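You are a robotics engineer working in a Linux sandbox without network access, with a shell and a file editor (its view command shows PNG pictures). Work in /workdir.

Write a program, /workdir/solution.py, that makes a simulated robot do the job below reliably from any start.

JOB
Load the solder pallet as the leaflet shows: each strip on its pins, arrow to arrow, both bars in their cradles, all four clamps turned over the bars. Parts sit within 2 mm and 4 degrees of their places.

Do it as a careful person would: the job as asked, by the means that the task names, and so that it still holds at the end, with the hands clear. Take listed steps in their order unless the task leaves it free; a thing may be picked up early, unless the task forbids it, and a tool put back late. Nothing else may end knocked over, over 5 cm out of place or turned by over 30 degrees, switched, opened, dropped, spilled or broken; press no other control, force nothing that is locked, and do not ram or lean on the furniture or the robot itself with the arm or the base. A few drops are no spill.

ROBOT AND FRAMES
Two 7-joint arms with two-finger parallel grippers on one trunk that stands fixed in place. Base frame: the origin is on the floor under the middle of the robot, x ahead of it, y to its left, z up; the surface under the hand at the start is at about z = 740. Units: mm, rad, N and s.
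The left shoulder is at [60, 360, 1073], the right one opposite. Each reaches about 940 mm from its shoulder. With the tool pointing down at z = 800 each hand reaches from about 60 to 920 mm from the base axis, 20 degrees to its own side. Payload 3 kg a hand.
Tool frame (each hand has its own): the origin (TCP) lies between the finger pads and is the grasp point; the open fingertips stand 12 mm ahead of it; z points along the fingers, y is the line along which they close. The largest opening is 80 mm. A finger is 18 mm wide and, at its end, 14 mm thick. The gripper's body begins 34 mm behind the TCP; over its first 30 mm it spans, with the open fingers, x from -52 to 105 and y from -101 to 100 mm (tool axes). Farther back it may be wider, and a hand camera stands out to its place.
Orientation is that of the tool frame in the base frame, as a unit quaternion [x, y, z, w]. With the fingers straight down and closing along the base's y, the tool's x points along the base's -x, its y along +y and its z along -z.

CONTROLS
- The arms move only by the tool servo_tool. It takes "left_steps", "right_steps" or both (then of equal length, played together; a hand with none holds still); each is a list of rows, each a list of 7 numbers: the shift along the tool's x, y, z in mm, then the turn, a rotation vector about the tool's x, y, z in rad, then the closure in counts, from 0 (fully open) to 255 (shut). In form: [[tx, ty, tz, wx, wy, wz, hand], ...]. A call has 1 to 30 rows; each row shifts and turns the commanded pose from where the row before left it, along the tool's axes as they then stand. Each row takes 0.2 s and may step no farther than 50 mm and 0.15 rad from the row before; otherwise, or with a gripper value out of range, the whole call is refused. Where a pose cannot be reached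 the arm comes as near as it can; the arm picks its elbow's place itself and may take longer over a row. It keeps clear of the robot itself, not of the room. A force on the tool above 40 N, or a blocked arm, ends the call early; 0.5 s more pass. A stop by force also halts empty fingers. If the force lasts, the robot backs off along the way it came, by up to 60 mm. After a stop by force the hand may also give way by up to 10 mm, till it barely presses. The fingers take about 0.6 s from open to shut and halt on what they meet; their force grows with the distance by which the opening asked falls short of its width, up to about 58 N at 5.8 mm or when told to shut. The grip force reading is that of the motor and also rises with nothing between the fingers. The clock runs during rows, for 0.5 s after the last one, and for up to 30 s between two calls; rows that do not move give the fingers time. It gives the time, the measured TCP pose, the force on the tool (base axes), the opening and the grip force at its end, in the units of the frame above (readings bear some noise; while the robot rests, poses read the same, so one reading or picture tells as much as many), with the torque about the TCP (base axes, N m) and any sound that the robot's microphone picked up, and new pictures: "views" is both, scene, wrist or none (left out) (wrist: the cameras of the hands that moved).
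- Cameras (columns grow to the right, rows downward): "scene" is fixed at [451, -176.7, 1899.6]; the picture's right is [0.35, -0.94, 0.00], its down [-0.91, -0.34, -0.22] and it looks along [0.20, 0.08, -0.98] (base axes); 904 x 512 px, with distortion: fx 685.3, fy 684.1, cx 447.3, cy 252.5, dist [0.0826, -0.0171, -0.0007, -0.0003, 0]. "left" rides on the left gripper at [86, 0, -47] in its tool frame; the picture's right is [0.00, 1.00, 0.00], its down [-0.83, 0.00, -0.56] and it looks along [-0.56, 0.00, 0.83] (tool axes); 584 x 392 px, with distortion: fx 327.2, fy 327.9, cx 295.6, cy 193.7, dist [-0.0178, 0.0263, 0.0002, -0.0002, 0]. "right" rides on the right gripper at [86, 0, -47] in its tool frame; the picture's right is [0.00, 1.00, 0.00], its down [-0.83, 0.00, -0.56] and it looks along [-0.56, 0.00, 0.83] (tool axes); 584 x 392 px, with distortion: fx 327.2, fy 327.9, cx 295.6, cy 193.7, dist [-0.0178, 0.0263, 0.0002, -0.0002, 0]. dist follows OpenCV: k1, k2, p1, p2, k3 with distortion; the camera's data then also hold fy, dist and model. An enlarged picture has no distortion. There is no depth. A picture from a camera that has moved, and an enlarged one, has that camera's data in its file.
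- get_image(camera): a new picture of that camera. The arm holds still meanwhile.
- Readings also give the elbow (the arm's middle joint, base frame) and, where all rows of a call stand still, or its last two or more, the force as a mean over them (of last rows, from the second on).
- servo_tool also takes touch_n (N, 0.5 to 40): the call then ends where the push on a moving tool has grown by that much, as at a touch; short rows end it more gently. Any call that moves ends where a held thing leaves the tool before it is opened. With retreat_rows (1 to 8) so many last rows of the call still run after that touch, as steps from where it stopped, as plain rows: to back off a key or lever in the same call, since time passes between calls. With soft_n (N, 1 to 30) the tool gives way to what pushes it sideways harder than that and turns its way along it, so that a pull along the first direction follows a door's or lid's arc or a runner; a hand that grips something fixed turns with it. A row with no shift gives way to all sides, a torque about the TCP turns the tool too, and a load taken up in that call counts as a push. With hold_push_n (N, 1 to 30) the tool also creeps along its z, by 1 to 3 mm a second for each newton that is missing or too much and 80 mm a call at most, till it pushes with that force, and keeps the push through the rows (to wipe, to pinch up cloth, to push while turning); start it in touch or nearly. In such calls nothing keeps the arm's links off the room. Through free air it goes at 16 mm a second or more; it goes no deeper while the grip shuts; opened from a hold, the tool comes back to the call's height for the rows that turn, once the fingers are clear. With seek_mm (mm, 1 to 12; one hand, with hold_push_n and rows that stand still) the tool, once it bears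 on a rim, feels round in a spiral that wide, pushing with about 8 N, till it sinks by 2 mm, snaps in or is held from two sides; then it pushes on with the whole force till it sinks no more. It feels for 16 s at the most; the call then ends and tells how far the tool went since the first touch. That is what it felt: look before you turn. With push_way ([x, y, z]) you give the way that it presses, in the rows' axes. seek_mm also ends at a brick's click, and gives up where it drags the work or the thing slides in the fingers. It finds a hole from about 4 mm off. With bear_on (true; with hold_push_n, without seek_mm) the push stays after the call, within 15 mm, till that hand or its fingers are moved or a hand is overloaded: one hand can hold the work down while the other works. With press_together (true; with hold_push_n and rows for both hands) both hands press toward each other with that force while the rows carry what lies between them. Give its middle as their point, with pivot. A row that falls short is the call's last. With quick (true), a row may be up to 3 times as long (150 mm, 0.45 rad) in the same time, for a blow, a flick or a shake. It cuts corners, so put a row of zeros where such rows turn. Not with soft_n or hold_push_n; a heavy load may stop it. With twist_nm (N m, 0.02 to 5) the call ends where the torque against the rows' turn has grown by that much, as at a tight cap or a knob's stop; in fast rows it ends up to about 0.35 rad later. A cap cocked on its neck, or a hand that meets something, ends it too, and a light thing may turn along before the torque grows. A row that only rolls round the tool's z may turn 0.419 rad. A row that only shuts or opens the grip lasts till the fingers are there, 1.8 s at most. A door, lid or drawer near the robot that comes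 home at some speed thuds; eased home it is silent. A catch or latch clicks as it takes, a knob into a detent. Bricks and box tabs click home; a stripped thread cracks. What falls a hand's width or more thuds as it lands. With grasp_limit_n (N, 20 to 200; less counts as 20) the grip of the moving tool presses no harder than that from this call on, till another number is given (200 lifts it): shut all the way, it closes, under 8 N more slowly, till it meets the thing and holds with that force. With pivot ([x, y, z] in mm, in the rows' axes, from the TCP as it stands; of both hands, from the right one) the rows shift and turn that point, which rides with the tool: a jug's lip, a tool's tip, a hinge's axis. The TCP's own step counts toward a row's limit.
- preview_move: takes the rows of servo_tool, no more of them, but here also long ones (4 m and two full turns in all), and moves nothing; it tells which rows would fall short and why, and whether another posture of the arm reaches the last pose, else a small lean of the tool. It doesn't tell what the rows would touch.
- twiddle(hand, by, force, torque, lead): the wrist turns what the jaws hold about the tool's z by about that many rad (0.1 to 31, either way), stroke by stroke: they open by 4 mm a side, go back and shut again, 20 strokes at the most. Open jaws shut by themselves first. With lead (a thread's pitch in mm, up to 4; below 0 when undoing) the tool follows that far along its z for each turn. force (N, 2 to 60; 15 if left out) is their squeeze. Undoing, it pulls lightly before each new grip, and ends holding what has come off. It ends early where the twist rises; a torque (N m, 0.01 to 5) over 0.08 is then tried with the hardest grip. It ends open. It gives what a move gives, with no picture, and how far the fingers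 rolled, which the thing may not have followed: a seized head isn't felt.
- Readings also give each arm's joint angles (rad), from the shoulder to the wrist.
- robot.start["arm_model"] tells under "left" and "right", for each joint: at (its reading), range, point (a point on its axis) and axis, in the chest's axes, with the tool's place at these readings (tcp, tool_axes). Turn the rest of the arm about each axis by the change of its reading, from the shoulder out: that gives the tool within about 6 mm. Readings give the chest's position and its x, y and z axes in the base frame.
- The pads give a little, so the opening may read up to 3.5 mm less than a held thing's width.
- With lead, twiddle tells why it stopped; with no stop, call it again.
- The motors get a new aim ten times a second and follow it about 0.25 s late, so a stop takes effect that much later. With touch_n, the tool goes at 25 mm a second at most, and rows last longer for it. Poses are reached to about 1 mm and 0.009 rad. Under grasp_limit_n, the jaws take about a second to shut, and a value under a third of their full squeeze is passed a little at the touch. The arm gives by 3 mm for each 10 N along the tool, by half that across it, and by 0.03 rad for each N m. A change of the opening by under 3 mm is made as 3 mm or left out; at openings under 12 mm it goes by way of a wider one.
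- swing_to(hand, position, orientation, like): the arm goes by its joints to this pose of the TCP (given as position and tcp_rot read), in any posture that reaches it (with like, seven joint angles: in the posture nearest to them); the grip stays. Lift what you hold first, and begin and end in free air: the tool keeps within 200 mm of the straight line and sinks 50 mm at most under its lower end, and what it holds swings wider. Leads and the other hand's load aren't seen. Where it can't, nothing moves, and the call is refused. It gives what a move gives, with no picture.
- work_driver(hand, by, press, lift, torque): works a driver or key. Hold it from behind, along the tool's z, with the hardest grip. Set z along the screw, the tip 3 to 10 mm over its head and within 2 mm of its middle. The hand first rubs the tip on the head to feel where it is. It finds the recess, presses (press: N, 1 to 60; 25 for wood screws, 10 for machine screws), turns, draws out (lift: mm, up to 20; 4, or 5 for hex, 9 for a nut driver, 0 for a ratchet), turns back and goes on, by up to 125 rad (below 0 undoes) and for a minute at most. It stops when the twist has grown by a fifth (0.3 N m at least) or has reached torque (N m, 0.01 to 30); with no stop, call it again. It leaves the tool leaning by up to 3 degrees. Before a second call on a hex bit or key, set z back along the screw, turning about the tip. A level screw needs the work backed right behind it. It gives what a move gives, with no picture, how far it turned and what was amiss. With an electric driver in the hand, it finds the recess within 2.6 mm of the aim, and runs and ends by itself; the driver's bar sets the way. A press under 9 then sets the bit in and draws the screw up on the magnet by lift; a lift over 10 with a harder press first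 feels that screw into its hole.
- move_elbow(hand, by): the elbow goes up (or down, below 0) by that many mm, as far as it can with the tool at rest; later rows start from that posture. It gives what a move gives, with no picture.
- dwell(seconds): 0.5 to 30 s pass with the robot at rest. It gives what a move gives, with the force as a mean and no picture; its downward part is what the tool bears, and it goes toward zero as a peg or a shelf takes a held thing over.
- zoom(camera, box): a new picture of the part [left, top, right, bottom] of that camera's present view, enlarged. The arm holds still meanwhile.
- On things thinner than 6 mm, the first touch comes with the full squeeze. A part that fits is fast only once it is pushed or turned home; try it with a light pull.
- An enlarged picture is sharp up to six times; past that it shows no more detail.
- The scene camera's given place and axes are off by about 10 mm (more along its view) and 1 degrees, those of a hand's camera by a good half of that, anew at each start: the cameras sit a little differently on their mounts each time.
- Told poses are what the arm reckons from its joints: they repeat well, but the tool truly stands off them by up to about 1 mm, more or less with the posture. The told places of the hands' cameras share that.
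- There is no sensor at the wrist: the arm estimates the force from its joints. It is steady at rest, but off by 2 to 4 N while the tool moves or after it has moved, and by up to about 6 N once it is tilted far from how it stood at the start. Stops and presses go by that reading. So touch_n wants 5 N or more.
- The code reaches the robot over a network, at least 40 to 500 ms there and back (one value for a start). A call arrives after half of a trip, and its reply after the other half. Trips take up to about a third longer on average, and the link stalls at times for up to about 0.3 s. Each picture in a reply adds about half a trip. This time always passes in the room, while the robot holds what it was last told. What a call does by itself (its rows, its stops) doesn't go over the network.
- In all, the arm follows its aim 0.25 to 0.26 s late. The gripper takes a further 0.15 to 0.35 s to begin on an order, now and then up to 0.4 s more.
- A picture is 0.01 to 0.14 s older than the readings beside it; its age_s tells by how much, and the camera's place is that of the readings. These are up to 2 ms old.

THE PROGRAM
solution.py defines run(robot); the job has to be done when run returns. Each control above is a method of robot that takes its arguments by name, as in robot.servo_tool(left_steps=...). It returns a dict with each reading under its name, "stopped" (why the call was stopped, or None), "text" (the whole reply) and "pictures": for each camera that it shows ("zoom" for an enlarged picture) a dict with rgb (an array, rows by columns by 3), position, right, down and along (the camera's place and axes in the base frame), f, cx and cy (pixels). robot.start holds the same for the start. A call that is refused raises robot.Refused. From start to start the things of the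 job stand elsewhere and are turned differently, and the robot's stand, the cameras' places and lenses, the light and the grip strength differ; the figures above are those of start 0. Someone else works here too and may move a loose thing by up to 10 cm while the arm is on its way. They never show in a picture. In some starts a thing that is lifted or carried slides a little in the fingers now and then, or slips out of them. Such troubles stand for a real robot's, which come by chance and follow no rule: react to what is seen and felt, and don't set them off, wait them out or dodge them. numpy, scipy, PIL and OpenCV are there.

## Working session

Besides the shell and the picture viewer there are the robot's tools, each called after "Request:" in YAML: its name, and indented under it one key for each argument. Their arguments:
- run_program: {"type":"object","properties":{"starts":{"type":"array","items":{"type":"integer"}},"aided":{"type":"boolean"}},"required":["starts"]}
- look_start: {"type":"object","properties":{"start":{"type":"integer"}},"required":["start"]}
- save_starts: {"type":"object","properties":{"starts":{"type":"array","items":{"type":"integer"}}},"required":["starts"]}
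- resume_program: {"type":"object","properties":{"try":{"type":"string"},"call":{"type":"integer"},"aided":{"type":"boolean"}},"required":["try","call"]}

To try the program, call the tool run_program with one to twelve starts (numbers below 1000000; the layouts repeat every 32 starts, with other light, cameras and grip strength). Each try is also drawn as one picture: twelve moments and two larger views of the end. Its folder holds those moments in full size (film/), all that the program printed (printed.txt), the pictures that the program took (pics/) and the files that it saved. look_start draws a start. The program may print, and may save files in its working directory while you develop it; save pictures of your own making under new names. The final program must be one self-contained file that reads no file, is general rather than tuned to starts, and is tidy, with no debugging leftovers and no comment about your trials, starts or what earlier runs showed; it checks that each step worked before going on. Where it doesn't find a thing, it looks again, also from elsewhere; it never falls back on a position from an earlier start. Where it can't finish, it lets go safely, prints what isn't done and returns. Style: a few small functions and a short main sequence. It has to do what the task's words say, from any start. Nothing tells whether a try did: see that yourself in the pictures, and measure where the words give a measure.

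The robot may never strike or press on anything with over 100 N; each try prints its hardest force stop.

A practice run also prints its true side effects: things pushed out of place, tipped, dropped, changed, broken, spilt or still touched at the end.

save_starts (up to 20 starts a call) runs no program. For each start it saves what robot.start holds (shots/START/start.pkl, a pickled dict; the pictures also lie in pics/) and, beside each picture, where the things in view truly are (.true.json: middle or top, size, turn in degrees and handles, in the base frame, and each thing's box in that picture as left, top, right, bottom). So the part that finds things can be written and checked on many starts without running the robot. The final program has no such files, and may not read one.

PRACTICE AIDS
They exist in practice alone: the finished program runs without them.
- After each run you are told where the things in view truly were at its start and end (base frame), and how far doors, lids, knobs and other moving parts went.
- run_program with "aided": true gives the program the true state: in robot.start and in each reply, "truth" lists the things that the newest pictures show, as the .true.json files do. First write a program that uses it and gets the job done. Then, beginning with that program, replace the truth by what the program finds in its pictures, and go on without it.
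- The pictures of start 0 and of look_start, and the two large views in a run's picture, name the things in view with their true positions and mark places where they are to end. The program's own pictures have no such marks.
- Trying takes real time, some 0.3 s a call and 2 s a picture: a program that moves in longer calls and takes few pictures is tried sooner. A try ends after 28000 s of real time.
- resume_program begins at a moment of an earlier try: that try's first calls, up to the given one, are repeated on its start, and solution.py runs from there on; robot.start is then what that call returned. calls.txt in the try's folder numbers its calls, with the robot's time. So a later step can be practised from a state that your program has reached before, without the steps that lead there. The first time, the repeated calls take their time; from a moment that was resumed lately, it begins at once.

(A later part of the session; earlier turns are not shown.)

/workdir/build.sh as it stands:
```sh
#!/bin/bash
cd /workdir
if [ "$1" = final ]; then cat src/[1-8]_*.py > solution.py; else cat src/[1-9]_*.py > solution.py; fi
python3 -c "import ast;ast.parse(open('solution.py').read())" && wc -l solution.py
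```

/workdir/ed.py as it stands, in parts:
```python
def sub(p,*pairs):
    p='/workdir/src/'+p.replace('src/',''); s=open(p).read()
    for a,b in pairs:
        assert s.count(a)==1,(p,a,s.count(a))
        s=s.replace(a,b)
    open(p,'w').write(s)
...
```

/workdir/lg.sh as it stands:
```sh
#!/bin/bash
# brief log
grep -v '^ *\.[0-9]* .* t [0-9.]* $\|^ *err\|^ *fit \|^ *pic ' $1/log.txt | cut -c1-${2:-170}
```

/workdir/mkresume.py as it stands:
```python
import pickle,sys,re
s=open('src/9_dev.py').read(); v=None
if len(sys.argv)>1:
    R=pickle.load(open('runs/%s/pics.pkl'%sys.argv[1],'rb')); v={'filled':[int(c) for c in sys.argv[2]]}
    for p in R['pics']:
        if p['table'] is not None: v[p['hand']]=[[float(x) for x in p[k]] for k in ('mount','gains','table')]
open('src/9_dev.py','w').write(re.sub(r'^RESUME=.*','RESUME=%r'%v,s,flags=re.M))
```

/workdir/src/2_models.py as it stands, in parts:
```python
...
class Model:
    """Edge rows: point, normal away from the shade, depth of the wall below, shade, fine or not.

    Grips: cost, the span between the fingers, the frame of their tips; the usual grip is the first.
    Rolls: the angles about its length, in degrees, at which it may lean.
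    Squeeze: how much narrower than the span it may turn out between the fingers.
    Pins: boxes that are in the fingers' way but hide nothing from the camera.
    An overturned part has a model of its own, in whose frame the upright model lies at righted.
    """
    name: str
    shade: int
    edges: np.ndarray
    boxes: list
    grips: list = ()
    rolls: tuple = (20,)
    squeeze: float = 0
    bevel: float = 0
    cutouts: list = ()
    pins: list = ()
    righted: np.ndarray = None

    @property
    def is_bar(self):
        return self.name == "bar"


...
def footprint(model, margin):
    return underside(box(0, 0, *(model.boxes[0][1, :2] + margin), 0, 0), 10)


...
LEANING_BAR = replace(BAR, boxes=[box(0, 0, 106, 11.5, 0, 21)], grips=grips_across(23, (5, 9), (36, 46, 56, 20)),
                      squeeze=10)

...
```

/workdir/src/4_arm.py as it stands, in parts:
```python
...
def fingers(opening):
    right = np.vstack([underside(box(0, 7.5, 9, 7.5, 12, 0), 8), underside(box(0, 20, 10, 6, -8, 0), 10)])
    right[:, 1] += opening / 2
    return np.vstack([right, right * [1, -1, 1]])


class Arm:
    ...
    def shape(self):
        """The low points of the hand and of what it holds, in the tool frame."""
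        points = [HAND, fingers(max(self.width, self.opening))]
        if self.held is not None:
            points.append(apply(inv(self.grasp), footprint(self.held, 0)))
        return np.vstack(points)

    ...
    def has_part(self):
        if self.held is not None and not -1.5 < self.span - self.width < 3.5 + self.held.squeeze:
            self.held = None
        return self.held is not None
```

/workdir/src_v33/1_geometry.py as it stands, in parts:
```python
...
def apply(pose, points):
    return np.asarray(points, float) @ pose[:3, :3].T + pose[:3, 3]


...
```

```bash
cd /workdir; cat src/6_*.py src/7_*.py src/8_*.py
```

```text
# ---------------------------------------------------------------- planning

@dataclass
class Carry:
    """An arm takes the part, seen as lying at start, by a grasp: to its seat, or else to a spot."""
    cost: float
    arm: Arm
    part: Part
    start: np.ndarray
    grasp: np.ndarray
    span: float
    spot: np.ndarray = None


@dataclass
class Drag:
    """An arm presses its shut fingertips on the part and draws it over the table by shift."""
    arm: Arm
    part: Part
    press: np.ndarray
    shift: np.ndarray


@cache
def grasps(model):
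    """(cost, tool pose in the part's frame, span) for each way to grip it, easiest first."""
    ways = []
    for (cost, span, tips), turn, pitch in product(model.grips, (0, np.pi), np.arange(-15, 26, 5) * DEG):
        tool = frame(z=12 * np.cos(pitch) + 9 * abs(np.sin(pitch))) @ DOWN @ frame(ry=pitch)
        ways.append((cost + max(pitch, -2 * pitch) / (5 * DEG), frame(rz=turn) @ tips @ tool, span))
    return sorted(ways, key=lambda way: way[0])


@cache
def open_hand(span):
    return np.vstack([HAND, fingers(span + PLAY)])


def fits(arm, heights, pose, points, slack=0):
    return arm.reaches(pose, slack) and clearance(heights, pose, points) > 1


def takes(bench, part, heights, slack=0):
    """The ways to pick the part up, easiest first. A bar may be taken either way round."""
    starts = [part.pose] + [part.pose @ HALF_TURN] * (part.model in (BAR, LEANING_BAR))
    for (cost, grasp, span), arm, start in product(grasps(part.model), bench.arms, starts):
        pose = start @ grasp
        snagged = any(apart(pose, snag) < 8 and abs(pose[:3, 1] @ snag[:3, 1]) > 0.9 for snag in bench.snags)
        if not snagged and fits(arm, heights, pose, open_hand(span), slack):
            yield Carry(cost, arm, part, start, grasp, span)


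def can_seat(bench, arm, heights, seat, grasp, span, slack=0):
    """Whether this grasp takes a part to the seat; fingers at a strip's ends would cover its holes."""
    return span == seat.model.grips[0][1] and fits(arm, heights, bench.pallet @ seat.pose @ grasp, HAND, slack)


def plan_direct(bench, part, seat):
    """Carry the part straight to its seat or, if it is not upright, to where it is set right."""
    heights = bench.heights(part)
    return next((take for take in takes(bench, part, heights) if part.model is not seat.model
                 or can_seat(bench, take.arm, heights, seat, take.grasp, take.span)), None)


def free_spots(bench, model, heights, *near):
    """Poses on the bare table with room for the part and the fingers, by their distance from these."""
    taken = ~bench.bare | (heights > TABLE)
    places = [frame(x, y, bench.pallet[2, 3]) for x in range(420, 860, 30) for y in range(-600, 400, 30)]
    outline = footprint(model, (15, 38 - model.boxes[0][1, 1]))
    for place in sorted(places, key=lambda place: sum(apart(place, pose) for pose in near)):
        if not lookup(taken, place[None, :3, 3])[0]:
            spots = (place @ frame(rz=turn * DEG) for turn in sorted(range(-150, 181, 30), key=abs))
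            yield from (spot for spot in spots if not lookup(taken, apply(spot, outline)).any())


def plan_staging(bench, part, seat):
    """Carry the part to a spot from which one arm can take it to its seat."""
    heights = bench.heights(part)
    firsts = list(islice(takes(bench, part, heights), 10))
    seconds = [(arm, grasp, span) for (_, grasp, span), arm in product(grasps(seat.model), bench.arms)
               if can_seat(bench, arm, heights, seat, grasp, span, -2)][:4]
    for spot in free_spots(bench, part.model, heights, part.pose, bench.pallet @ seat.pose) if firsts else ():
        if any(fits(arm, heights, spot @ grasp, open_hand(span), -10) for arm, grasp, span in seconds):
            for take in firsts:
                if fits(take.arm, heights, spot @ take.grasp, open_hand(take.span), -10):
                    return replace(take, spot=spot)
    return None


def plan_drag(bench, part):
    """Draw a part that no grasp reaches, and away from what it touches, to where one does."""
    heights, shape = bench.heights(part), np.vstack([HAND, fingers(0)])
    arm, flat = free_arm(bench, part.pose), level_pose(part.pose, bench.pallet[2, 3])
    presses = []
    for lean, turn, along in product((15, 22, 28, 34, 40, 45), (0, 20, -20, 40, -40, 60, -60),
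                                     (0, 30, -30, 55, -55) if part.model.is_bar else (0, 15, -15)):
        point = apply(part.pose, [along, 0, part.model.boxes[-1][1, 2]])
        presses.append(frame(*point, rz=arm.bearing(flat) + np.pi + turn * DEG) @ DOWN
                       @ frame(ry=lean * DEG) @ frame(9, 0, -12))
    presses = [press for press in presses if fits(arm, heights, raised(press, -2), shape)]
    outline = apply(flat, footprint(part.model, 2))
    for length, turn in product((50, 80, 110, 140, 180), sorted(range(-170, 181, 10), key=abs)):
        way = -length * frame(rz=arm.bearing(flat) + turn * DEG)[:3, 0]
        shifts = [frame(*way * share) for share in np.linspace(0, 1, 11)]
        overlaps = [(lookup(heights, apply(shift, outline)) > TABLE + 5).mean() for shift in shifts]
        end = shifts[-1] @ flat
        if (overlaps[0] < 0.5 and overlaps[-1] == 0 and np.diff(overlaps).max() <= 0
                and end[0, 3] > bench.pallet[0, 3] + LANE - 30):
            ends = islice(takes(bench, Part(part.model, end), heights, -12), 1)
            for _, press in product(ends, presses):
                if all(fits(arm, heights, shift @ press, shape) for shift in shifts):
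                    return Drag(arm, part, press, shifts[-1])
    return None


def plan(bench, seat):
    """The next move that brings a part of the right kind to this seat or nearer to it."""
    parts = sorted((part for part in bench.loose if part.model.name == seat.model.name),
                   key=lambda part: apart(part.pose, bench.pallet @ seat.pose))
    parts = [part for part in parts if on_pallet(bench.pallet, part)] or parts
    direct = [carry for carry in (plan_direct(bench, part, seat) for part in parts) if carry]
    others = chain((plan_staging(bench, part, seat) for part in parts), (plan_drag(bench, part) for part in parts))
    return min(direct, key=lambda carry: carry.cost) if direct else next(filter(None, others), None)

# ---------------------------------------------------------------- handling the parts

def spot_again(bench, arm, part, expected):
    """Take the part's pose from a new picture of the hand's camera, if it is about where expected."""
    sightings = loose_parts(bench, arm, arm.look(), UPRIGHT[part.model.name], expected, 40, [expected])
    merit, found = max((sighting for sighting in sightings if apart(sighting[1].pose, expected) < 40),
                       key=lambda sighting: sighting[0], default=(0, None))
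    if merit:
        backwards = found.model in (BAR, LEANING_BAR) and found.pose[:3, 0] @ expected[:3, 0] < 0
        part.model, part.pose = found.model, found.pose @ HALF_TURN if backwards else found.pose
    return merit > 0


def pick(bench, carry):
    """Look at the part from close by, grip it and lift it."""
    arm, part, model, start = carry.arm, carry.part, carry.part.model, carry.start
    for _ in range(3):
        travel(bench, arm, raised(start @ carry.grasp, 90 if model.is_bar else 55), opening=carry.span + PLAY)
        if not spot_again(bench, arm, part, start):
            survey(bench)
            return False
        goal = part.pose @ carry.grasp
        if part.model is not model or not fits(arm, bench.heights(part), goal, open_hand(carry.span), 5):
            return False
        if apart(part.pose, start) < 12 and abs(wrap(heading(part.pose) - heading(start))) < 10 * DEG:
            break
        start = part.pose
    arm.approach(goal, 22)
    if arm.lower(goal, 3) < (9 if model.is_bar else 3):
        squared = unframe(inv(goal) @ arm.pose) * (1, 0, 1, 0, 1, 0)
        arm.grip(model, carry.grasp @ frame(*squared), carry.span)
    bench.snags = [] if arm.has_part() else bench.snags + [goal]
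    arm.rise(25)
    if not arm.has_part():
        survey(bench)
        return False
    bench.loose.remove(part)
    return True


def check_grip(arm, view):
    """Measure how the part sits in the fingers; returns its pose, or None."""
    pose = find_held(view, arm.held, arm.pose @ inv(arm.grasp)) if arm.has_part() else None
    if pose is not None:
        arm.grasp = inv(pose) @ arm.pose
    return pose


def release(arm):
    arm.let_go(5)
    arm.rise(50)


def put_down(bench, arm, spot):
    """Stand the held part on the table."""
    model = arm.held
    travel(bench, arm, raised(spot @ arm.grasp, 25))
    check_grip(arm, arm.look())
    if not arm.has_part():
        return False
    if arm.lower(raised(spot @ arm.grasp, -1), 2) > 5:
        arm.rise(30)
        return False
    release(arm)
    bench.loose.append(Part(model, spot))
    return True


def set_aside(bench, arm):
    """Put what the hand holds on the nearest free spot, or else on whatever is under it."""
    tried = []
    while arm.has_part() and len(tried) < 4:
        heights = bench.heights()
        spot = next((spot for spot in free_spots(bench, arm.held, heights, arm.pose)
                     if all(apart(spot, other) > 100 for other in tried)
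                     and fits(arm, heights, spot @ arm.grasp, open_hand(arm.span), -10)), None)
        if spot is None:
            break
        tried.append(spot)
        put_down(bench, arm, spot)
    if arm.has_part():
        arm.lower(level_pose(arm.pose @ inv(arm.grasp), TABLE) @ arm.grasp, 4)
        release(arm)


def handover(bench, giver):
    """The giver's pose, and the other hand's grasp from the overturned part's top, at its far end."""
    model, meeting = giver.held, (590, min(bench.pallet[1, 3] + 150, 0), TABLE + 240)
    given = inv(model.righted) @ giver.grasp
    taken = frame(np.sign(given[0, 3]) * model.grips[0][2][0, 3], 0, 17, rz=np.pi * (given[0, 0] > 0)) @ DOWN
    if not model.is_bar:
        return frame(*meeting, rx=-giver.side * 90 * DEG) @ DOWN, taken
    across = frame(rz=-giver.side * 90 * DEG) @ DOWN
    top_ahead = (across @ inv(given))[0, 2] > 0
    return frame(0, giver.side * 60) @ frame(*meeting, ry=-90 * DEG * top_ahead) @ across, taken @ HALF_TURN


def turn_over(bench, giver):
    """Pass an overturned part to the other hand, which stands it on its foot."""
    model, taker = giver.held, next(arm for arm in bench.arms if arm is not giver)
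    upright, (meeting, taken) = UPRIGHT[model.name], handover(bench, giver)
    giver.rise(100)
    if travel(bench, giver, meeting) and giver.has_part():
        goal = giver.pose @ inv(giver.grasp) @ model.righted @ taken
        if taker.move(taker.porch, goal @ frame(z=-100), opening=60) and taker.move(goal, step=5, touch_n=12):
            taker.grip(upright, taken, 2 * upright.boxes[0][1, 1])
        if taker.has_part():
            giver.let_go(25)
        free = giver if taker.has_part() else taker
        free.move(free.aim @ frame(z=-100), step=15)
    set_aside(bench, taker)


def ease_down(arm, goal):
    """Lower the held part; True once it is down. A bar that rides on a cradle's edge is moved the way it is pushed."""
    bar = arm.held is BAR
    arm.approach(goal, 18, 13)
    for _ in range(3 if bar else 1):
        arm.approach(goal, 8.5)
        if not arm.has_part():
            return False
        unloaded = arm.force
        gap = arm.lower(raised(goal, -1), 1.2, 18 if bar else 10)
        push = arm.force - unloaded
        if gap < (4 if bar and norm(push[:2]) < 0.4 * push[2] else 2.5):
            return arm.has_part()
        goal = frame(*push[:2] / max(norm(push[:2]), 3)) @ goal
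        arm.rise(10)
    return False


def seat_part(bench, arm, seat):
    """Line the held part up with its pins or cradles by sight, lower it and let go once it is home."""
    model = seat.model
    hover = 40 if model is BAR else 24
    for _ in range(5):
        travel(bench, arm, raised(bench.pallet @ seat.pose @ arm.grasp, hover))
        view = arm.look()
        held = check_grip(arm, view)
        if held is None:
            return False
        pallet = track_pallet(bench, view, [(held, block) for block in model.boxes])
        if pallet is None:
            search_pallet(bench)
            continue
        goal = pallet @ seat.pose @ arm.grasp
        if not fits(arm, bench.heights(margin=0), goal, HAND, 6):
            return False
        if not is_at(model, held, raised(pallet @ seat.pose, hover), 5):
            continue
        if ease_down(arm, goal):
            # A clamp's wing may now hide the bar's end; the cradles only let it down if it is right.
            held = arm.pose @ inv(arm.grasp) if model is BAR else check_grip(arm, arm.look())
            if held is not None and is_at(model, held, pallet @ seat.pose, 2):
                release(arm)
                return True
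        if not arm.has_part():
            return False
        arm.rise(15)
    return False


def drag(bench, job):
    """Look at the part from above the fingertips, press on it and draw it nearer."""
    arm, part, before = job.arm, job.part, job.part.pose
    travel(bench, arm, raised(job.press, 60), opening=0)
    if not spot_again(bench, arm, part, before):
        return survey(bench)
    if apart(part.pose, before) < 4:
        press = raised(frame(*(part.pose - before)[:3, 3]) @ job.press, -2.5)
        arm.approach(press, 25, 12)
        if not arm.move(press, step=2, touch_n=15):
            press = raised(arm.pose, -1.5)
        arm.move(press, job.shift @ press, step=5)
        part.pose = job.shift @ part.pose
        arm.rise(60)
        if not spot_again(bench, arm, part, part.pose):
            survey(bench)


def carry_on(bench, carry, seat):
    """Take the part in the hand to its spot or its seat; False if that went wrong."""
    if carry.spot is not None:
        return put_down(bench, carry.arm, carry.spot)
    if carry.arm.held is OVERTURNED[seat.model]:
        turn_over(bench, carry.arm)
    elif carry.arm.held is seat.model and seat_part(bench, carry.arm, seat):
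        view = carry.arm.look()
        pallet = track_pallet(bench, view, [(bench.pallet @ seat.pose, block) for block in seat.model.boxes])
        if pallet is not None and is_seated(bench, view, pallet, seat):
            bench.filled.add(seat)
    return seat in bench.filled


def load(bench, seats):
    """Fill the seats in their order, going back to any that turns out to be empty."""
    effort = dict.fromkeys(seats, 0)
    while not bench.filled.issuperset(seats):
        seat = next(seat for seat in seats if seat not in bench.filled)
        job = plan(bench, seat)
        effort[seat] += 1 if job else 4
        if effort[seat] > 14:
            raise Unfinished(f"a {seat.model.name} could not be put in its place")
        if job is None:
            bench.snags = []
            survey(bench)
        elif isinstance(job, Drag):
            drag(bench, job)
        elif pick(bench, job) and not carry_on(bench, job, seat):
            set_aside(bench, job.arm)
            survey(bench)
        if bench.filled.issuperset(seats):
            check_seats(bench)


# ---------------------------------------------------------------- the clamps

def clamp_frame(pallet, clamp, angle):
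    """The clamp's pose when it has been turned by this angle from open towards shut."""
    x, side = clamp
    return pallet @ frame(x, side * CLAMP_Y, rz=-side * angle)


def clamp_angle(bench, view, clamp):
    """How far the picture shows the clamp turned towards shut, or None."""
    pallet = track_pallet(bench, view)
    if pallet is None:
        return None
    around = view.silhouette(clamp_frame(pallet, clamp, 0), box(0, 0, 20, 20, 26, 48))
    red = around & (view.rgb[..., 0] > 1.8 * view.rgb[..., 1] + 5)
    angles = np.arange(-6, 97) * DEG
    wings = (view.silhouette(clamp_frame(pallet, clamp, angle), WING) for angle in angles)
    overlaps = [(wing & red).sum() / max((wing | red).sum(), 100) for wing in wings]
    return angles[np.argmax(overlaps)] if max(overlaps) > 0.55 else None


def fork_poses(bench, arm, clamp, angles, lean, flip):
    """Tool poses with the fingers astride the wing at these angles, leaning away from the shoulder."""
    away = frame(rz=arm.bearing(clamp_frame(bench.pallet, clamp, 0)))
    tilt = away @ frame(ry=-lean) @ inv(away)
    poses = []
    for angle in angles:
        wing = clamp_frame(bench.pallet, clamp, angle) @ frame(z=45 + 12 * np.sin(lean))
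        poses.append(frame(*wing[:3, 3]) @ tilt @ frame(rz=heading(wing) + flip) @ DOWN)
    return poses


def plan_turn(bench, clamp, angle):
    """The arm, its lean and its poses for turning the clamp from this angle to a little past shut."""
    heights, angles = bench.heights(margin=0), np.linspace(angle, 103 * DEG, 12)
    arms = sorted(bench.arms, key=lambda arm: arm.stretch(clamp_frame(bench.pallet, clamp, 0) @ DOWN))
    for lean, arm, flip in product(np.arange(0, 26, 4) * DEG, arms, (0, np.pi)):
        poses = fork_poses(bench, arm, clamp, angles, lean, flip)
        if all(fits(arm, heights, pose, HAND) for pose in poses):
            return arm, lean, flip, angles
    raise Unfinished("a clamp is out of reach")


def close_clamp(bench, clamp):
    """Set the fingers loosely astride the red wing and turn it to its stop; check by sight."""
    angle = 0
    for _ in range(6):
        arm, lean, flip, angles = plan_turn(bench, clamp, angle)
        travel(bench, arm, raised(fork_poses(bench, arm, clamp, angles, lean, flip)[0], 50), opening=28)
        angle = clamp_angle(bench, arm.look(), clamp)
        if angle is None:
            search_pallet(bench)
            angle = 0
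        elif abs(angle - angles[0]) < 12 * DEG:
            poses = fork_poses(bench, arm, clamp, np.linspace(angle, angles[-1], 12), lean, flip)
            arm.approach(poses[0], 22)
            if arm.lower(poses[0], 4) < 3:
                arm.jaws(10 + 10 * np.sin(lean))
                arm.move(*poses[1:], poses[-2])
                arm.jaws(28)
            arm.rise(50)
            angle = clamp_angle(bench, arm.look(), clamp) or 0
        if angle > 84 * DEG:
            return bench.shut.add(clamp)
    raise Unfinished("a clamp could not be turned over its bar")


# ---------------------------------------------------------------- the job

def clear_hands(bench):
    for arm in sorted(bench.arms, key=lambda arm: not arm.has_part()):
        set_aside(bench, arm)
        travel(bench, arm, arm.rest, opening=80)


def report(bench):
    undone = [f"a {seat.model.name} is not in its place" for seat in SEATS if seat not in bench.filled]
    undone += ["a clamp is not turned over its bar" for clamp in CLAMPS if clamp not in bench.shut]
    print("Not done: " + "; ".join(undone) if undone else "The pallet is loaded and clamped.")


def run(robot):
    bench = Bench(robot)
    try:
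        search_pallet(bench)
        for arm in bench.arms[::-1]:
            calibrate(bench, arm)
        survey(bench)
        load(bench, STRIP_SEATS)
        load(bench, SEATS)
        for clamp in CLAMPS:
            close_clamp(bench, clamp)
        check_seats(bench)
    except (Unfinished, robot.Refused) as problem:
        print("Stopped:", problem)
    clear_hands(bench)
    report(bench)
```

```bash
cd /workdir; cat src/9_*.py | cut -c1-220; cat tl.sh lg3.sh sm.py
```

```text
# ================= development logging
import pickle as _pk, time as _tm, traceback as _tb
CAP=1100; _LOG=open('log.txt','w'); _PICS=[]; _DEPTH=[0]; _ST={}
def _fmt(v):
    if isinstance(v,np.ndarray) and v.shape==(4,4):
        z=np.degrees(np.arccos(np.clip(abs(v[2,2]),0,1)))
        return '[%.1f %.1f %.1f h%.1f t%.1f]'%(*v[:3,3],np.degrees(heading(v if v[2,2]>0 else v@DOWN)),z)
    if isinstance(v,np.ndarray): return str(v.round(2).tolist()) if v.size<13 else ''
    if isinstance(v,Part): return v.model.name+('OVER' if v.model.righted is not None else 'LEAN' if v.model.squeeze else '')+_fmt(v.pose)
    if isinstance(v,Carry): return 'Carry(%s %s %s w%.0f c%.1f %s)'%(v.arm.hand,_fmt(v.part),_fmt(v.grasp),v.span,v.cost,_fmt(v.spot))
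    if isinstance(v,Drag): return 'Drag(%s %s %s %s)'%(v.arm.hand,_fmt(v.part),_fmt(v.press),_fmt(v.shift))
    if isinstance(v,Model): return v.name
    if isinstance(v,Arm): return v.hand
    if isinstance(v,(Bench,View)): return ''
    if isinstance(v,(list,tuple)): return '('+' '.join(_fmt(x) for x in v[:9])+')'
    if isinstance(v,float): return '%.2f'%v
    return str(v)
def _log(*a): _LOG.write('  '*_DEPTH[0]+' '.join(_fmt(x) for x in a)+'\n'); _LOG.flush()
def _trace(name,enter=True):
    if name not in globals(): return
    f=globals()[name]
    def g(*a,**k):
        if enter: _log('>'+name,*a)
        _DEPTH[0]+=1; t=_tm.process_time()
        try: r=f(*a,**k)
        finally: _DEPTH[0]-=1
        _log('<'+name,r,'%.1fs'%(_tm.process_time()-t)); return r
    globals()[name]=g
for _n in ('calibrate','survey','pick','seat_part','put_down','drag','close_clamp','load','search_pallet','set_aside','check_seats','sweep','turn_over'): _trace(_n)
for _n in ('fit_mount','track_pallet','find_held','plan','spot_again','clamp_angle','is_seated','spot','plan_turn'): _trace(_n,False)
_note=Bench.note
def _note2(self,s):
    n=len(self.loose); _note(self,s); _log('noted',*self.loose[n:],'missing',*self.missing())
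Bench.note=_note2
_app=Arm.approach
def _app2(self,goal,*hs):
    for h in hs:
        _app(self,goal,h); e=unframe(inv(raised(goal,h))@self.pose); _log('err',np.r_[e[:3],np.degrees(e[3:])])
Arm.approach=_app2
_al=align
def align(view,model,*a,**k):
    f=_al(view,model,*a,**k)
    c=_tb.extract_stack()[-2].name
    if c in ('track_pallet','is_seated','find_held','clamp_angle') and (c!='find_held' or f.outline>0.5): _log('fit',model,f.pose,float(f.outline),float(f.detail),len(f.marks[0]),int(f.evidence))
    return f
_cg=check_grip
def check_grip(arm,view):
    g=arm.grasp; r=_cg(arm,view)
    if r is not None:
        e=unframe(inv(arm.grasp)@g); _log('slide',arm.held,np.r_[(inv(arm.grasp)-inv(g))[:3,3],np.degrees(e[3:])])
    return r
_look=Arm.look
def _look2(self):
    v=_look(self); b=_ST.get('bench'); 
    _PICS.append(dict(pic=v.lens,tool=v.tool,width=self.width,mount=self.mount,gains=self.gains,table=self.table,hand=self.hand,pallet=b.pallet,held=self.held and self.held.name,over=self.held and self.held.righted is no
    _log('pic',len(_PICS)-1); return v
Arm.look=_look2
_binit=Bench.__init__
def _binit2(self,robot): _ST['bench']=self; _binit(self,robot)
Bench.__init__=_binit2
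class _Robot:
    def __init__(s,r): s.r=r; s.start=r.start; s.Refused=r.Refused; s.n=0; _ST['truth']=r.start.get('truth')
    def __getattr__(s,n):
        def f(**k):
            rep=getattr(s.r,n)(**k); s.n+=1
            if s.n>CAP: raise SystemError("cap")
            if rep.get('truth'): _ST['truth']=rep['truth']
            if n!='get_image' and n!='preview_move':
                h='left' if 'left_steps' in k or k.get('hand')=='left' else 'right'
                a=[x for x in _ST['bench'].arms if x.hand==h][0]
                T=frame(*rep[h+'_position'],*Rotation.from_quat(rep[h+'_tcp_rot']).as_rotvec())
                snd=[l for l in rep['text'].split('\n') if 'sound' in l or 'heard' in l]
                _log('.%d'%s.n,h[0],T,'w',rep[h+'_width'],'F',str(rep[h+'_force']),'j',str([round(x,1) for x in rep[h+'_joint angles']]),'t',rep['clock'],('STOP '+rep['stopped'][:110]) if rep['stopped'] else '',*snd)
            return rep
        return f
_run=run
def run(robot):
    try: _run(_Robot(robot))
    except Exception: _log(_tb.format_exc()); raise
    finally:
        b=_ST['bench']; _log('END',*b.loose)
        _pk.dump(dict(pics=_PICS,bare=b.bare,backdrop=b.backdrop,loose=[(p.model.name,p.pose) for p in b.loose],pallet=b.pallet,mount=[a.mount for a in b.arms]),open('pics.pkl','wb'))

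TOSS={}
_co=carry_on
def carry_on(bench,carry,seat):
    k=SEATS.index(seat); arm=carry.arm
    if k in TOSS and arm.held is seat.model:
        roll,h,where=TOSS.pop(k); _log('TOSS',k)
        near=bench.pallet@frame(*where) if where else next(free_spots(bench,BAR,bench.heights(),bench.pallet@frame(-40,290)))
        yaw=min((0,np.pi),key=lambda a:abs(wrap(a-heading(arm.pose@DOWN))))
        arm.rise(100); travel(bench,arm,frame(*near[:2,3],TABLE+h,rx=-arm.side*roll*DEG)@frame(rz=yaw)@DOWN)
        arm.jaws(70); arm.has_part(); arm.rise(80)
        return False
    if DROP and k not in _DROPPED and carry.spot is None and arm.held is seat.model:
        _DROPPED.add(k); _ST['drop']=(arm,_RNG.uniform(0,1))
    try: return _co(bench,carry,seat)
    finally: _ST['drop']=None
DROP=False; _DROPPED=set(); _RNG=np.random.default_rng(int(_tm.time()))
_mv=Arm.move
def _mv2(self,*stops,**k):
    d=_ST.get('drop')
    if not d or d[0] is not self or self.held is None: return _mv(self,*stops,**k)
    _ST['drop']=None
    poses=self.path([self.aim,*stops,stops[-1]],k.get('step',45))
    n=len(poses)-1; at=int(n*(0.45+0.55*d[1]))-3
    rows=[[*map(float,unframe(inv(a)@b)),255 if i<at else 255*(1-(self.span+12)/80)] for i,(a,b) in enumerate(zip(poses,poses[1:]))][:at+4]
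    first=len(rows)%30
    for part in (rows[:first],rows[first:]):
        if part: self.read(self.robot.servo_tool(**{self.hand+'_steps':part}))
    self.aim=self.pose; self.rise(15); self.jaws(0); _log('DROP',self.held,inv(_ST['bench'].pallet)@self.pose); return False
Arm.move=_mv2
RESUME={'filled': [0, 1, 2, 3, 4, 5], 'right': [[-2.1957715884801456, 1.8268163137768691, 8.033213329704154, -0.0010569402933654412, -0.0035190015157027395, -0.010124803033929198], [1.0480674505233765, 1.0031421184539795
if RESUME:
    def calibrate(bench,arm):
        arm.mount,arm.gains,arm.table=map(np.array,RESUME[arm.hand]); bench.filled={SEATS[i] for i in RESUME['filled']}
FORCE=None
_pd=plan_direct
def plan_direct(bench,part,seat):
    if FORCE and part.model is not seat.model:
        for t in takes(bench,part,bench.heights(part)):
            given=inv(part.model.righted)@t.grasp
            if t.arm.hand==FORCE[0] and ((frame(rz=-t.arm.side*90*DEG)@DOWN@inv(given))[0,2]>0)==FORCE[1]: return t
        _log('NOFORCE')
    return _pd(bench,part,seat)
_cc=close_clamp
def close_clamp(bench,clamp):
    if RESUME: raise Unfinished('dev')
    return _cc(bench,clamp)
SKEW=None
_ed=ease_down
def ease_down(arm,goal):
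    if arm.held is BAR and SKEW:
        goal=frame(SKEW[sum(s.model is BAR for s in _ST['bench'].filled)])@goal
    _log('>ease'); r=_ed(arm,goal); _log('<ease',r); return r
#!/bin/bash
# log after the last forced drop
n=$(grep -n "DROP " runs/$1/log.txt | tail -1 | cut -d: -f1)
tail -n +$((n-1)) runs/$1/log.txt | awk 'NR==1||!/^ *\.[0-9]+ .* t [0-9.]+ $/' | grep -v '^ *err\|^ *fit \|is_seated\|search_pallet\|track_pallet\|check_seats\|sweep\|set_aside\|>survey\|>pick\|find_held' | sed 's/ j \[.*\] t [0-9.]*//; s/^ *//' | cut -c1-${3:-150} | awk '/pic [0-9]+$/{p=$2;next}{print p": "$0}' | uniq -f1 | head -${2:-16}
#!/bin/bash
./lg.sh $1 ${2:-160} | grep "plan \|STOP\|False\|None 0\.[0-9]s XX\|>drag\|>turn_over\|noted.*OVER\|DROP" | grep -v "is_seated"
# one-line summary of troubles per run
import sys,re,collections,numpy as np
for run in sys.argv[1:]:
    L=[l.strip() for l in open(run+'/log.txt')]; c=collections.Counter(); j=0; sl=[]; F=0
    for i,l in enumerate(L):
        for k in ('>survey','<pick False','<seat_part False','<put_down False','>put_down','>drag','<spot_again False','<find_held None','<track_pallet None','<clamp_angle None','>calibrate','<plan None'):
            if l.startswith(k): c[k.strip('<>')]+=1
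        if 'STOP' in l: c['STOP '+re.sub(r'.*hand\): ','',l)[:24]]+=1
        m=re.search(r'F (\[.*?\]) j \[(\S+),',l)
        if m:
            j=max(j,abs(float(m.group(2)))); F=max(F,np.linalg.norm(eval(m.group(1))))
            if re.search(r' t [\d.]+ +[a-z]',l) and 'sound' in l: c['sound']+=1
        if l.startswith('slide'):
            v=eval(l[l.index('['):])
            if max(map(abs,v))>2.5: sl.append(l[6:9]+'%.0f/%.0f'%(v[0],v[4]))
    tries=sum(1 for i,l in enumerate(L) if l.startswith('err') and L[i-2].startswith('err') and L[i-4].startswith('err'))
    print(run[5:],'lowerings',tries,'clamplooks',sum(l.startswith('<clamp_angle') for l in L),'j1 %.1f F %.0f'%(j,F),dict(c),*sl)
```

```bash
cd /workdir; ls -d runs/04*; R=$(ls -d runs/041*); n=$(grep -n "LEAN" $R/log.txt | head -1 | cut -d: -f1); tail -n +$n $R/log.txt | grep -v '^ *fit \|is_seated' | sed 's/ j \[.*\] t [0-9.]*//; s/^ *//' | cut -c1-170 | head -48
```

```text
runs/040_start164
runs/040_start166
runs/040_start168
runs/040_start171
runs/040_start174
runs/040_start177
runs/041_start171
noted barLEAN[736.9 -118.7 755.3 h90.6 t0.1] missing
<survey None 37.0s
>load  (blue strip[60.0 58.0 2.8 h0.0 t0.0] blue strip[60.0 0.0 2.8 h0.0 t0.0] blue strip[60.0 -58.0 2.8 h0.0 t0.0] green strip[-60.0 58.0 2.8 h0.0 t0.0] green strip[-60.
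<load None 0.0s
>load  (blue strip[60.0 58.0 2.8 h0.0 t0.0] blue strip[60.0 0.0 2.8 h0.0 t0.0] blue strip[60.0 -58.0 2.8 h0.0 t0.0] green strip[-60.0 58.0 2.8 h0.0 t0.0] green strip[-60.
<plan Carry(right barLEAN[736.9 -118.7 755.3 h90.6 t0.1] [-36.0 0.0 17.0 h0.0 t0.0] w23 c0.0 None) 0.0s
>pick  Carry(right barLEAN[736.9 -118.7 755.3 h90.6 t0.1] [-36.0 0.0 17.0 h0.0 t0.0] w23 c0.0 None)
.23 r [738.3 -157.9 861.0 h90.2 t0.3] w 31.40 F [0.7, -2.8, 0.0] 
pic 9
<spot_again True 7.1s
.25 r [737.3 -154.6 794.3 h90.6 t0.3] w 31.40 F [0.0, -2.3, -0.1] 
err [0.1, 0.05, 0.51, -0.24, -0.0, -0.03]
.26 r [737.8 -154.3 773.0 h90.6 t0.6] w 31.40 F [0.6, -0.5, 0.1] 
.27 r [737.9 -154.4 772.7 h90.6 t0.6] w 13.80 F [0.3, -0.6, 0.0] 
.28 r [737.5 -154.5 798.2 h90.6 t0.6] w 13.80 F [0.3, -1.6, -1.2] 
<pick True 7.1s
>set_aside  right
>put_down  right [750.0 -330.0 740.0 h0.0 t0.0]
.29 r [714.7 -329.8 782.7 h0.3 t0.4] w 13.80 F [-1.3, -0.6, -1.6] 
pic 10
<find_held [753.5 -329.7 758.3 h0.3 t0.6] 0.1s
slide bar [-2.75, 0.0, 7.61, -0.0, -0.0, -0.0]
.31 r [711.6 -329.8 763.7 h-0.1 t0.3] w 13.80 F [0.2, -0.8, -1.2] 
.32 r [711.7 -329.8 763.5 h-0.1 t0.5] w 27.80 F [-0.1, -1.4, -0.3] 
.33 r [711.6 -329.8 813.8 h-0.1 t0.5] w 27.80 F [-0.6, -1.9, 0.5] 
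<put_down True 0.2s
<set_aside None 0.2s
>survey 
>check_seats 
>search_pallet 
.34 r [629.3 -152.2 1059.7 h20.0 t10.2] w 79.70 F [-1.1, -2.7, -1.4] 
pic 11
<search_pallet  0.3s
.36 r [773.9 -120.4 869.2 h18.5 t10.1] w 79.70 F [1.5, -1.9, -0.9] 
pic 12
<track_pallet [722.1 -119.6 740.0 h1.6 t0.0] 0.1s
.38 r [792.3 -132.2 857.0 h-56.9 t19.9] w 79.70 F [2.7, -2.4, -0.1] 
pic 13
<track_pallet [722.1 -119.6 740.0 h1.7 t0.0] 0.1s
.40 r [679.0 -115.6 857.5 h21.5 t20.2] w 79.70 F [1.5, -1.7, 0.1] 
pic 14
<track_pallet [721.8 -118.6 740.0 h1.6 t0.0] 0.1s
<check_seats None 1.2s
>sweep  ((0 -350 400) (0 -120 400) (0 120 400) (0 350 400))
.42 r [630.7 -452.7 1079.1 h-9.3 t10.3] w 79.70 F [-1.0, -1.3, -1.7] 
pic 15
.44 r [625.5 -258.0 1079.4 h10.2 t10.2] w 79.70 F [1.3, -1.8, -0.2] 
pic 16
```

```bash
cd /workdir; cat ed.py; python3 - <<'E'
from ed import *
sub('src/2_models.py',("Squeeze: how much narrower than the span it may turn out between the fingers.","Doubt: how much narrower than the span, or lower, it may turn out to sit between the fingers."),("    squeeze: float = 0","    doubt: float = 0"),("squeeze=10)","doubt=10)"))
sub('src/4_arm.py',("self.held.squeeze","self.held.doubt"),("points.append(apply(inv(self.grasp), footprint(self.held, 0)))","points.append(apply(inv(self.grasp), footprint(self.held, 0) - [0, 0, self.held.doubt]))"))
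sub('src/9_dev.py',("v.model.squeeze","v.model.doubt"))
E
grep -n squeeze src/*; ls runs/041_start171; head -3 runs/041_start171/calls.txt | cut -c1-200; grep -n "DROP " runs/040_start171/log.txt | tail -1; grep -B2 "DROP " runs/040_start171/log.txt | tail -3 | cut -c1-100
```

```text
def sub(p,*pairs):
    p='/workdir/src/'+p.replace('src/',''); s=open(p).read()
    for a,b in pairs:
        assert s.count(a)==1,(p,a,s.count(a))
        s=s.replace(a,b)
    open(p,'w').write(s)
def func(p,name,new):
    """replace a top-level def/class by new text"""
    import re
    p='/workdir/src/'+p.replace('src/',''); s=open(p).read()
    m=re.search(r'^(def|class) %s\b.*?(?=^\S|\Z)'%name,s,re.S|re.M); assert m,name
    s=s[:m.start()]+(new.strip('\n')+'\n\n\n' if new else '')+s[m.end():]
    open(p,'w').write(s.rstrip('\n')+'\n')
calls.txt
film
film.png
log.txt
pics
pics.pkl
printed.txt
solution.py
1 2.8 s servo_tool
2 3.7 s swing_to
3 6.1 s servo_tool
971:    DROP bar [59.2 -35.5 92.7 h90.3 t0.3]
    .347 r [775.0 -153.7 832.9 h90.6 t0.3] w 0.00 F [1.1, -0.2, 0.0] j [0.1, 0.9, 0.3, 1.3, -0.3, 1.
    .348 r [775.0 -153.7 832.7 h90.8 t0.3] w 0.00 F [1.0, -0.2, 0.1] j [0.1, 0.9, 0.3, 1.3, -0.3, 1.
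    DROP bar [59.2 -35.5 92.7 h90.3 t0.3]
```

```bash
cd /workdir; ./build.sh; sed -n '345,351p' runs/040_start171/calls.txt
```

```text
1579 solution.py
345 840.9 s servo_tool
346 845.8 s servo_tool
347 847.0 s servo_tool
348 847.9 s servo_tool
349 848.0 s get_image
350 852.5 s servo_tool
351 852.6 s get_image
```

Request:
resume_program:
  try: "040_start171"
  call: 348

```text
start 171: the program ran to its end; ended at 1119 s after 96 calls; force stops 0; side effects: none; picture: runs/042_start171/film.png
truly, at the start (base frame, mm): green socket strip middle [806.0, 105.0, 748.0], turned -83.0 degrees; green socket strip middle [859.0, -398.0, 748.0], turned -176.0 degrees; green socket strip middle [650.0, 98.0, 748.0], turned -106.0 degrees; blue socket strip middle [728.0, -351.0, 748.0], turned -133.0 degrees; blue socket strip middle [602.0, 184.0, 748.0], turned 110.0 degrees; blue socket strip middle [844.0, -524.0, 748.0], turned -35.0 degrees; hold-down bar middle [705.0, 300.0, 749.0], turned -156.0 degrees; hold-down bar middle [682.0, -453.0, 749.0], turned -4.0 degrees; front right turn clamp middle [658.0, -239.0, 774.0], turned to 0.0 degrees (shut 0.0, open 90.0); front left turn clamp middle [658.0, -1.0, 774.0], turned to 0.0 degrees (shut 0.0, open 90.0); black solder pallet middle [715.0, -120.0, 752.0], turned -90.0 degrees; back right turn clamp middle [778.0, -239.0, 774.0], turned to 0.0 degrees (shut 0.0, open 90.0); back left turn clamp middle [778.0, -1.0, 774.0], turned to 0.0 degrees (shut 0.0, open 90.0)
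truly, at the end (base frame, mm): green socket strip middle [661.0, -121.0, 751.0], turned -89.0 degrees; green socket strip middle [662.0, -179.0, 751.0], turned -89.0 degrees; green socket strip middle [659.0, -63.0, 751.0], turned -89.0 degrees; blue socket strip middle [780.0, -61.0, 751.0], turned -89.0 degrees; blue socket strip middle [781.0, -119.0, 751.0], turned -89.0 degrees; blue socket strip middle [781.0, -177.0, 751.0], turned -89.0 degrees; hold-down bar middle [660.0, -121.0, 769.0], turned -89.0 degrees; hold-down bar middle [781.0, -119.0, 769.0], turned -89.0 degrees; front right turn clamp middle [665.0, -240.0, 774.0], turned to 0.0 degrees (shut 0.0, open 90.0)
truly, parts that move: front right turn clamp turns from 0 (shut) to 90 (open) degrees: 0 at the start, 0 to 0 on the way, 0 at the end; front left turn clamp turns from 0 (shut) to 90 (open) degrees: 0 at the start, 0 to 0 on the way, 0 at the end; back right turn clamp turns from 0 (shut) to 90 (open) degrees: 0 at the start, 0 to 0 on the way, 0 at the end; back left turn clamp turns from 0 (shut) to 90 (open) degrees: 0 at the start, 0 to 0 on the way, 0 at the end
Stopped: dev
Not done: a clamp is not turned over its bar; a clamp is not turned over its bar; a clamp is not turned over its bar; a clamp is not turned over its bar
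```

```bash
cd /workdir; R=runs/042_start171; n=$(grep -n "LEAN" $R/log.txt | head -1 | cut -d: -f1); tail -n +$n $R/log.txt | grep -v '^ *fit \|^ *err' | sed 's/ j \[.*\] t [0-9.]*//; s/^ *//' | cut -c1-130 | grep -v ">load" | head -44; grep "track_pallet" $R/log.txt | head -3; grep "<plan" $R/log.txt | cut -c1-140
```

```text
noted barLEAN[736.9 -118.7 755.4 h90.5 t0.1] missing
<survey None 39.9s
<load None 0.0s
<plan Carry(right barLEAN[736.9 -118.7 755.4 h90.5 t0.1] [-36.0 0.0 17.0 h0.0 t0.0] w23 c0.0 None) 0.0s
>pick  Carry(right barLEAN[736.9 -118.7 755.4 h90.5 t0.1] [-36.0 0.0 17.0 h0.0 t0.0] w23 c0.0 None)
.23 r [736.2 -154.5 861.2 h90.5 t0.1] w 31.40 F [-0.3, -1.9, 0.3] 
pic 9
<spot_again True 8.1s
.25 r [738.2 -154.2 794.3 h91.0 t1.9] w 31.40 F [0.7, -0.8, -0.6] 
.26 r [736.8 -153.5 772.6 h90.5 t2.2] w 31.40 F [1.2, -0.2, 1.2] 
.27 r [736.8 -153.6 772.4 h90.5 t2.2] w 14.10 F [1.1, -2.1, 1.8] 
.28 r [737.3 -153.8 797.3 h90.5 t2.4] w 14.10 F [0.3, -2.1, -1.9] 
<pick True 8.1s
>set_aside  right
>put_down  right [750.0 -330.0 740.0 h0.0 t0.0]
.29 r [713.5 -329.9 782.4 h-0.0 t0.3] w 14.10 F [0.1, -2.1, -1.6] 
pic 10
<find_held None 0.1s
.31 r [715.0 -330.2 758.5 h-0.1 t1.1] w 14.10 F [-0.6, -0.5, 3.7] 
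.32 r [715.1 -330.2 758.3 h-0.1 t1.2] w 28.20 F [0.4, -0.4, -0.3] 
.33 r [714.4 -329.6 806.2 h-0.1 t0.1] w 28.20 F [0.6, -2.5, -0.8] 
<put_down True 0.2s
<set_aside None 0.2s
>survey 
>check_seats 
>search_pallet 
.34 r [627.8 -151.6 1059.3 h19.9 t9.9] w 80.00 F [0.1, -2.1, -1.8] 
pic 11
<search_pallet  0.3s
.36 r [773.0 -119.4 869.4 h18.3 t10.1] w 80.00 F [0.7, -2.5, -1.2] 
pic 12
<track_pallet [721.1 -119.8 740.1 h1.5 t0.0] 0.1s
<is_seated False 0.0s
<is_seated True 0.0s
<is_seated True 0.0s
<is_seated True 0.0s
.38 r [677.1 -115.4 856.9 h21.3 t20.2] w 80.00 F [0.4, -1.5, -0.7] 
pic 13
<track_pallet [721.0 -118.6 740.0 h1.6 t0.0] 0.1s
<is_seated False 0.0s
<is_seated True 0.0s
<is_seated True 0.0s
<is_seated True 0.0s
<check_seats None 0.9s
    <track_pallet [715.8 -119.8 740.2 h0.6 t0.0] 0.1s
    <track_pallet [715.5 -118.7 740.3 h0.5 t0.0] 0.1s
      <track_pallet [721.1 -119.8 740.1 h1.5 t0.0] 0.1s
  <plan Carry(right barLEAN[736.9 -118.7 755.4 h90.5 t0.1] [-36.0 0.0 17.0 h0.0 t0.0] w23 c0.0 None) 0.0s
  <plan Carry(right bar[748.5 -328.4 740.0 h0.5 t0.0] [-36.0 0.0 18.0 h0.0 t0.0] w14 c0.0 None) 0.0s
  <plan Carry(left bar[704.9 300.3 740.0 h23.9 t0.0] [36.0 -0.0 18.0 h180.0 t0.0] w14 c0.0 None) 0.0s
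```

```bash
cd /workdir; python3 mkresume.py 040_start174 012; ./build.sh; sed -n '195,199p' runs/040_start174/calls.txt
```

```text
1579 solution.py
195 520.8 s servo_tool
196 522.1 s servo_tool
197 523.0 s servo_tool
198 523.2 s get_image
199 526.5 s servo_tool
```

Request:
resume_program:
  try: "040_start174"
  call: 197

```text
start 174: the program ran to its end; ended at 1087 s after 234 calls; force stops 0; side effects: none; picture: runs/043_start174/film.png
truly, at the start (base frame, mm): green socket strip middle [764.0, 201.0, 748.0], turned -97.0 degrees; green socket strip middle [780.0, -525.0, 748.0], turned -128.0 degrees; green socket strip middle [769.0, -30.0, 748.0], turned 105.0 degrees; blue socket strip middle [628.0, -509.0, 748.0], turned 95.0 degrees; blue socket strip middle [691.0, 83.0, 748.0], turned 172.0 degrees; blue socket strip middle [481.0, -436.0, 748.0], turned -162.0 degrees; hold-down bar middle [510.0, -119.0, 749.0], turned 88.0 degrees; hold-down bar middle [610.0, -698.0, 749.0], turned -99.0 degrees; front left turn clamp middle [608.0, -151.0, 774.0], turned to 0.0 degrees (shut 0.0, open 90.0); front right turn clamp middle [608.0, -389.0, 774.0], turned to 0.0 degrees (shut 0.0, open 90.0); black solder pallet middle [665.0, -270.0, 752.0], turned -90.0 degrees; back left turn clamp middle [728.0, -151.0, 774.0], turned to 0.0 degrees (shut 0.0, open 90.0); back right turn clamp middle [728.0, -389.0, 774.0], turned to 0.0 degrees (shut 0.0, open 90.0)
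truly, at the end (base frame, mm): green socket strip middle [604.0, -328.0, 751.0], turned -90.0 degrees; green socket strip middle [605.0, -212.0, 751.0], turned -90.0 degrees; green socket strip middle [605.0, -270.0, 751.0], turned -90.0 degrees; blue socket strip middle [724.0, -271.0, 751.0], turned -90.0 degrees; blue socket strip middle [724.0, -212.0, 751.0], turned -90.0 degrees; blue socket strip middle [724.0, -329.0, 751.0], turned -90.0 degrees; hold-down bar middle [724.0, -270.0, 769.0], turned 90.0 degrees; hold-down bar middle [605.0, -270.0, 769.0], turned -90.0 degrees; front right turn clamp middle [607.0, -389.0, 774.0], turned to 0.0 degrees (shut 0.0, open 90.0); sealed lead carton middle [742.0, 666.0, 1000.0], turned -87.0 degrees; back right turn clamp middle [727.0, -389.0, 774.0], turned to 0.0 degrees (shut 0.0, open 90.0); black solder pallet middle [664.0, -270.0, 752.0], turned -90.0 degrees
truly, parts that move: front left turn clamp turns from 0 (shut) to 90 (open) degrees: 0 at the start, 0 to 0 on the way, 0 at the end; front right turn clamp turns from 0 (shut) to 90 (open) degrees: 0 at the start, 0 to 0 on the way, 0 at the end; back left turn clamp turns from 0 (shut) to 90 (open) degrees: 0 at the start, 0 to 0 on the way, 0 at the end; back right turn clamp turns from 0 (shut) to 90 (open) degrees: 0 at the start, 0 to 0 on the way, 0 at the end
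Stopped: dev
Not done: a clamp is not turned over its bar; a clamp is not turned over its bar; a clamp is not turned over its bar; a clamp is not turned over its bar
```

```bash
cd /workdir; R=runs/043_start174; python3 sm.py $R; n=$(grep -n ">turn_over" $R/log.txt | head -1 | cut -d: -f1); tail -n +$n $R/log.txt | grep -v '^ *fit \|^ *err' | sed 's/ t [0-9.]* / /; s/^ *//' | cut -c1-150 | head -24; grep -c ">turn_over" $R/log.txt
```

```text
043_start174 lowerings 6 clamplooks 0 j1 1.0 F 9 {'survey': 3, 'pick False': 2, 'put_down': 2} gre-3/0 gre-0/0
>turn_over  right
.57 r [447.9 -148.8 877.8 h75.0 t0.9] w 32.80 F [-0.2, 0.2, -0.2] j [0.3, 0.1, 0.2, 2.6, -0.0, 0.5, -0.8] 
.58 r [590.7 -121.8 979.9 h0.2 t89.8] w 32.80 F [-0.3, 1.8, 1.8] j [-0.1, 0.4, 0.2, 2.1, 1.6, 1.5, -1.0] 
.59 l [636.7 -7.9 979.8 h-179.8 t89.8] w 60.10 F [-3.4, 0.4, -1.5] j [0.3, 0.6, 0.0, 1.9, 1.8, 1.4, -0.9] 
.60 l [637.0 -108.0 979.3 h-179.8 t89.8] w 60.10 F [-2.2, 0.8, -1.5] j [0.4, 0.7, 0.1, 1.7, 1.9, 1.2, -0.9] 
.61 l [637.2 -107.9 979.9 h-179.8 t89.8] w 32.80 F [-2.0, 0.6, -1.1] j [0.4, 0.7, 0.1, 1.7, 1.9, 1.2, -0.9] 
.62 r [590.6 -121.8 979.8 h0.2 t89.8] w 58.90 F [0.8, 0.5, -0.1] j [-0.1, 0.4, 0.2, 2.1, 1.6, 1.5, -1.0] 
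.63 r [590.7 -221.4 980.0 h0.1 t89.8] w 58.90 F [0.2, -0.2, 0.8] j [-0.2, 0.4, 0.1, 2.1, 1.4, 1.6, -1.0] 
>set_aside  left
>put_down  left [630.0 -90.0 740.0 h0.0 t0.0]
.64 r [380.8 -431.4 1049.2 h-0.2 t0.3] w 58.90 F [0.1, 0.5, -0.4] j [-0.4, -0.7, 0.2, 2.8, 0.1, 1.1, -0.3] 
.65 r [380.4 -429.8 1050.0 h-0.2 t0.2] w 58.90 F [1.8, -0.4, 0.4] j [-0.1, -0.7, -0.1, 2.8, -0.1, 1.1, -0.1] 
.66 l [653.6 -91.5 782.1 h-0.2 t0.4] w 32.80 F [-0.8, -1.0, 1.4] j [1.0, 1.1, -0.5, 1.2, 0.6, 0.9, 0.4] 
pic 22
<find_held [632.2 -91.7 764.5 h0.1 t0.3] 0.4s
slide green strip [-2.53, -0.34, 0.51, 0.15, 0.05, -0.32]
.68 l [651.3 -89.5 756.7 h-0.2 t0.4] w 32.80 F [-0.7, -0.3, 3.8] j [1.0, 1.1, -0.5, 1.2, 0.6, 0.9, 0.4] 
.69 l [651.4 -89.5 755.9 h-0.2 t0.5] w 38.60 F [-0.7, -1.2, 0.5] j [1.0, 1.1, -0.5, 1.2, 0.6, 0.9, 0.4] 
.70 l [651.2 -89.9 806.0 h-0.2 t0.5] w 38.60 F [-0.3, -1.8, 0.7] j [1.0, 1.0, -0.5, 1.3, 0.6, 1.0, 0.4] 
<put_down True 0.5s
<set_aside None 0.5s
<turn_over None 0.5s
>set_aside  right
<set_aside None 0.0s
1
```

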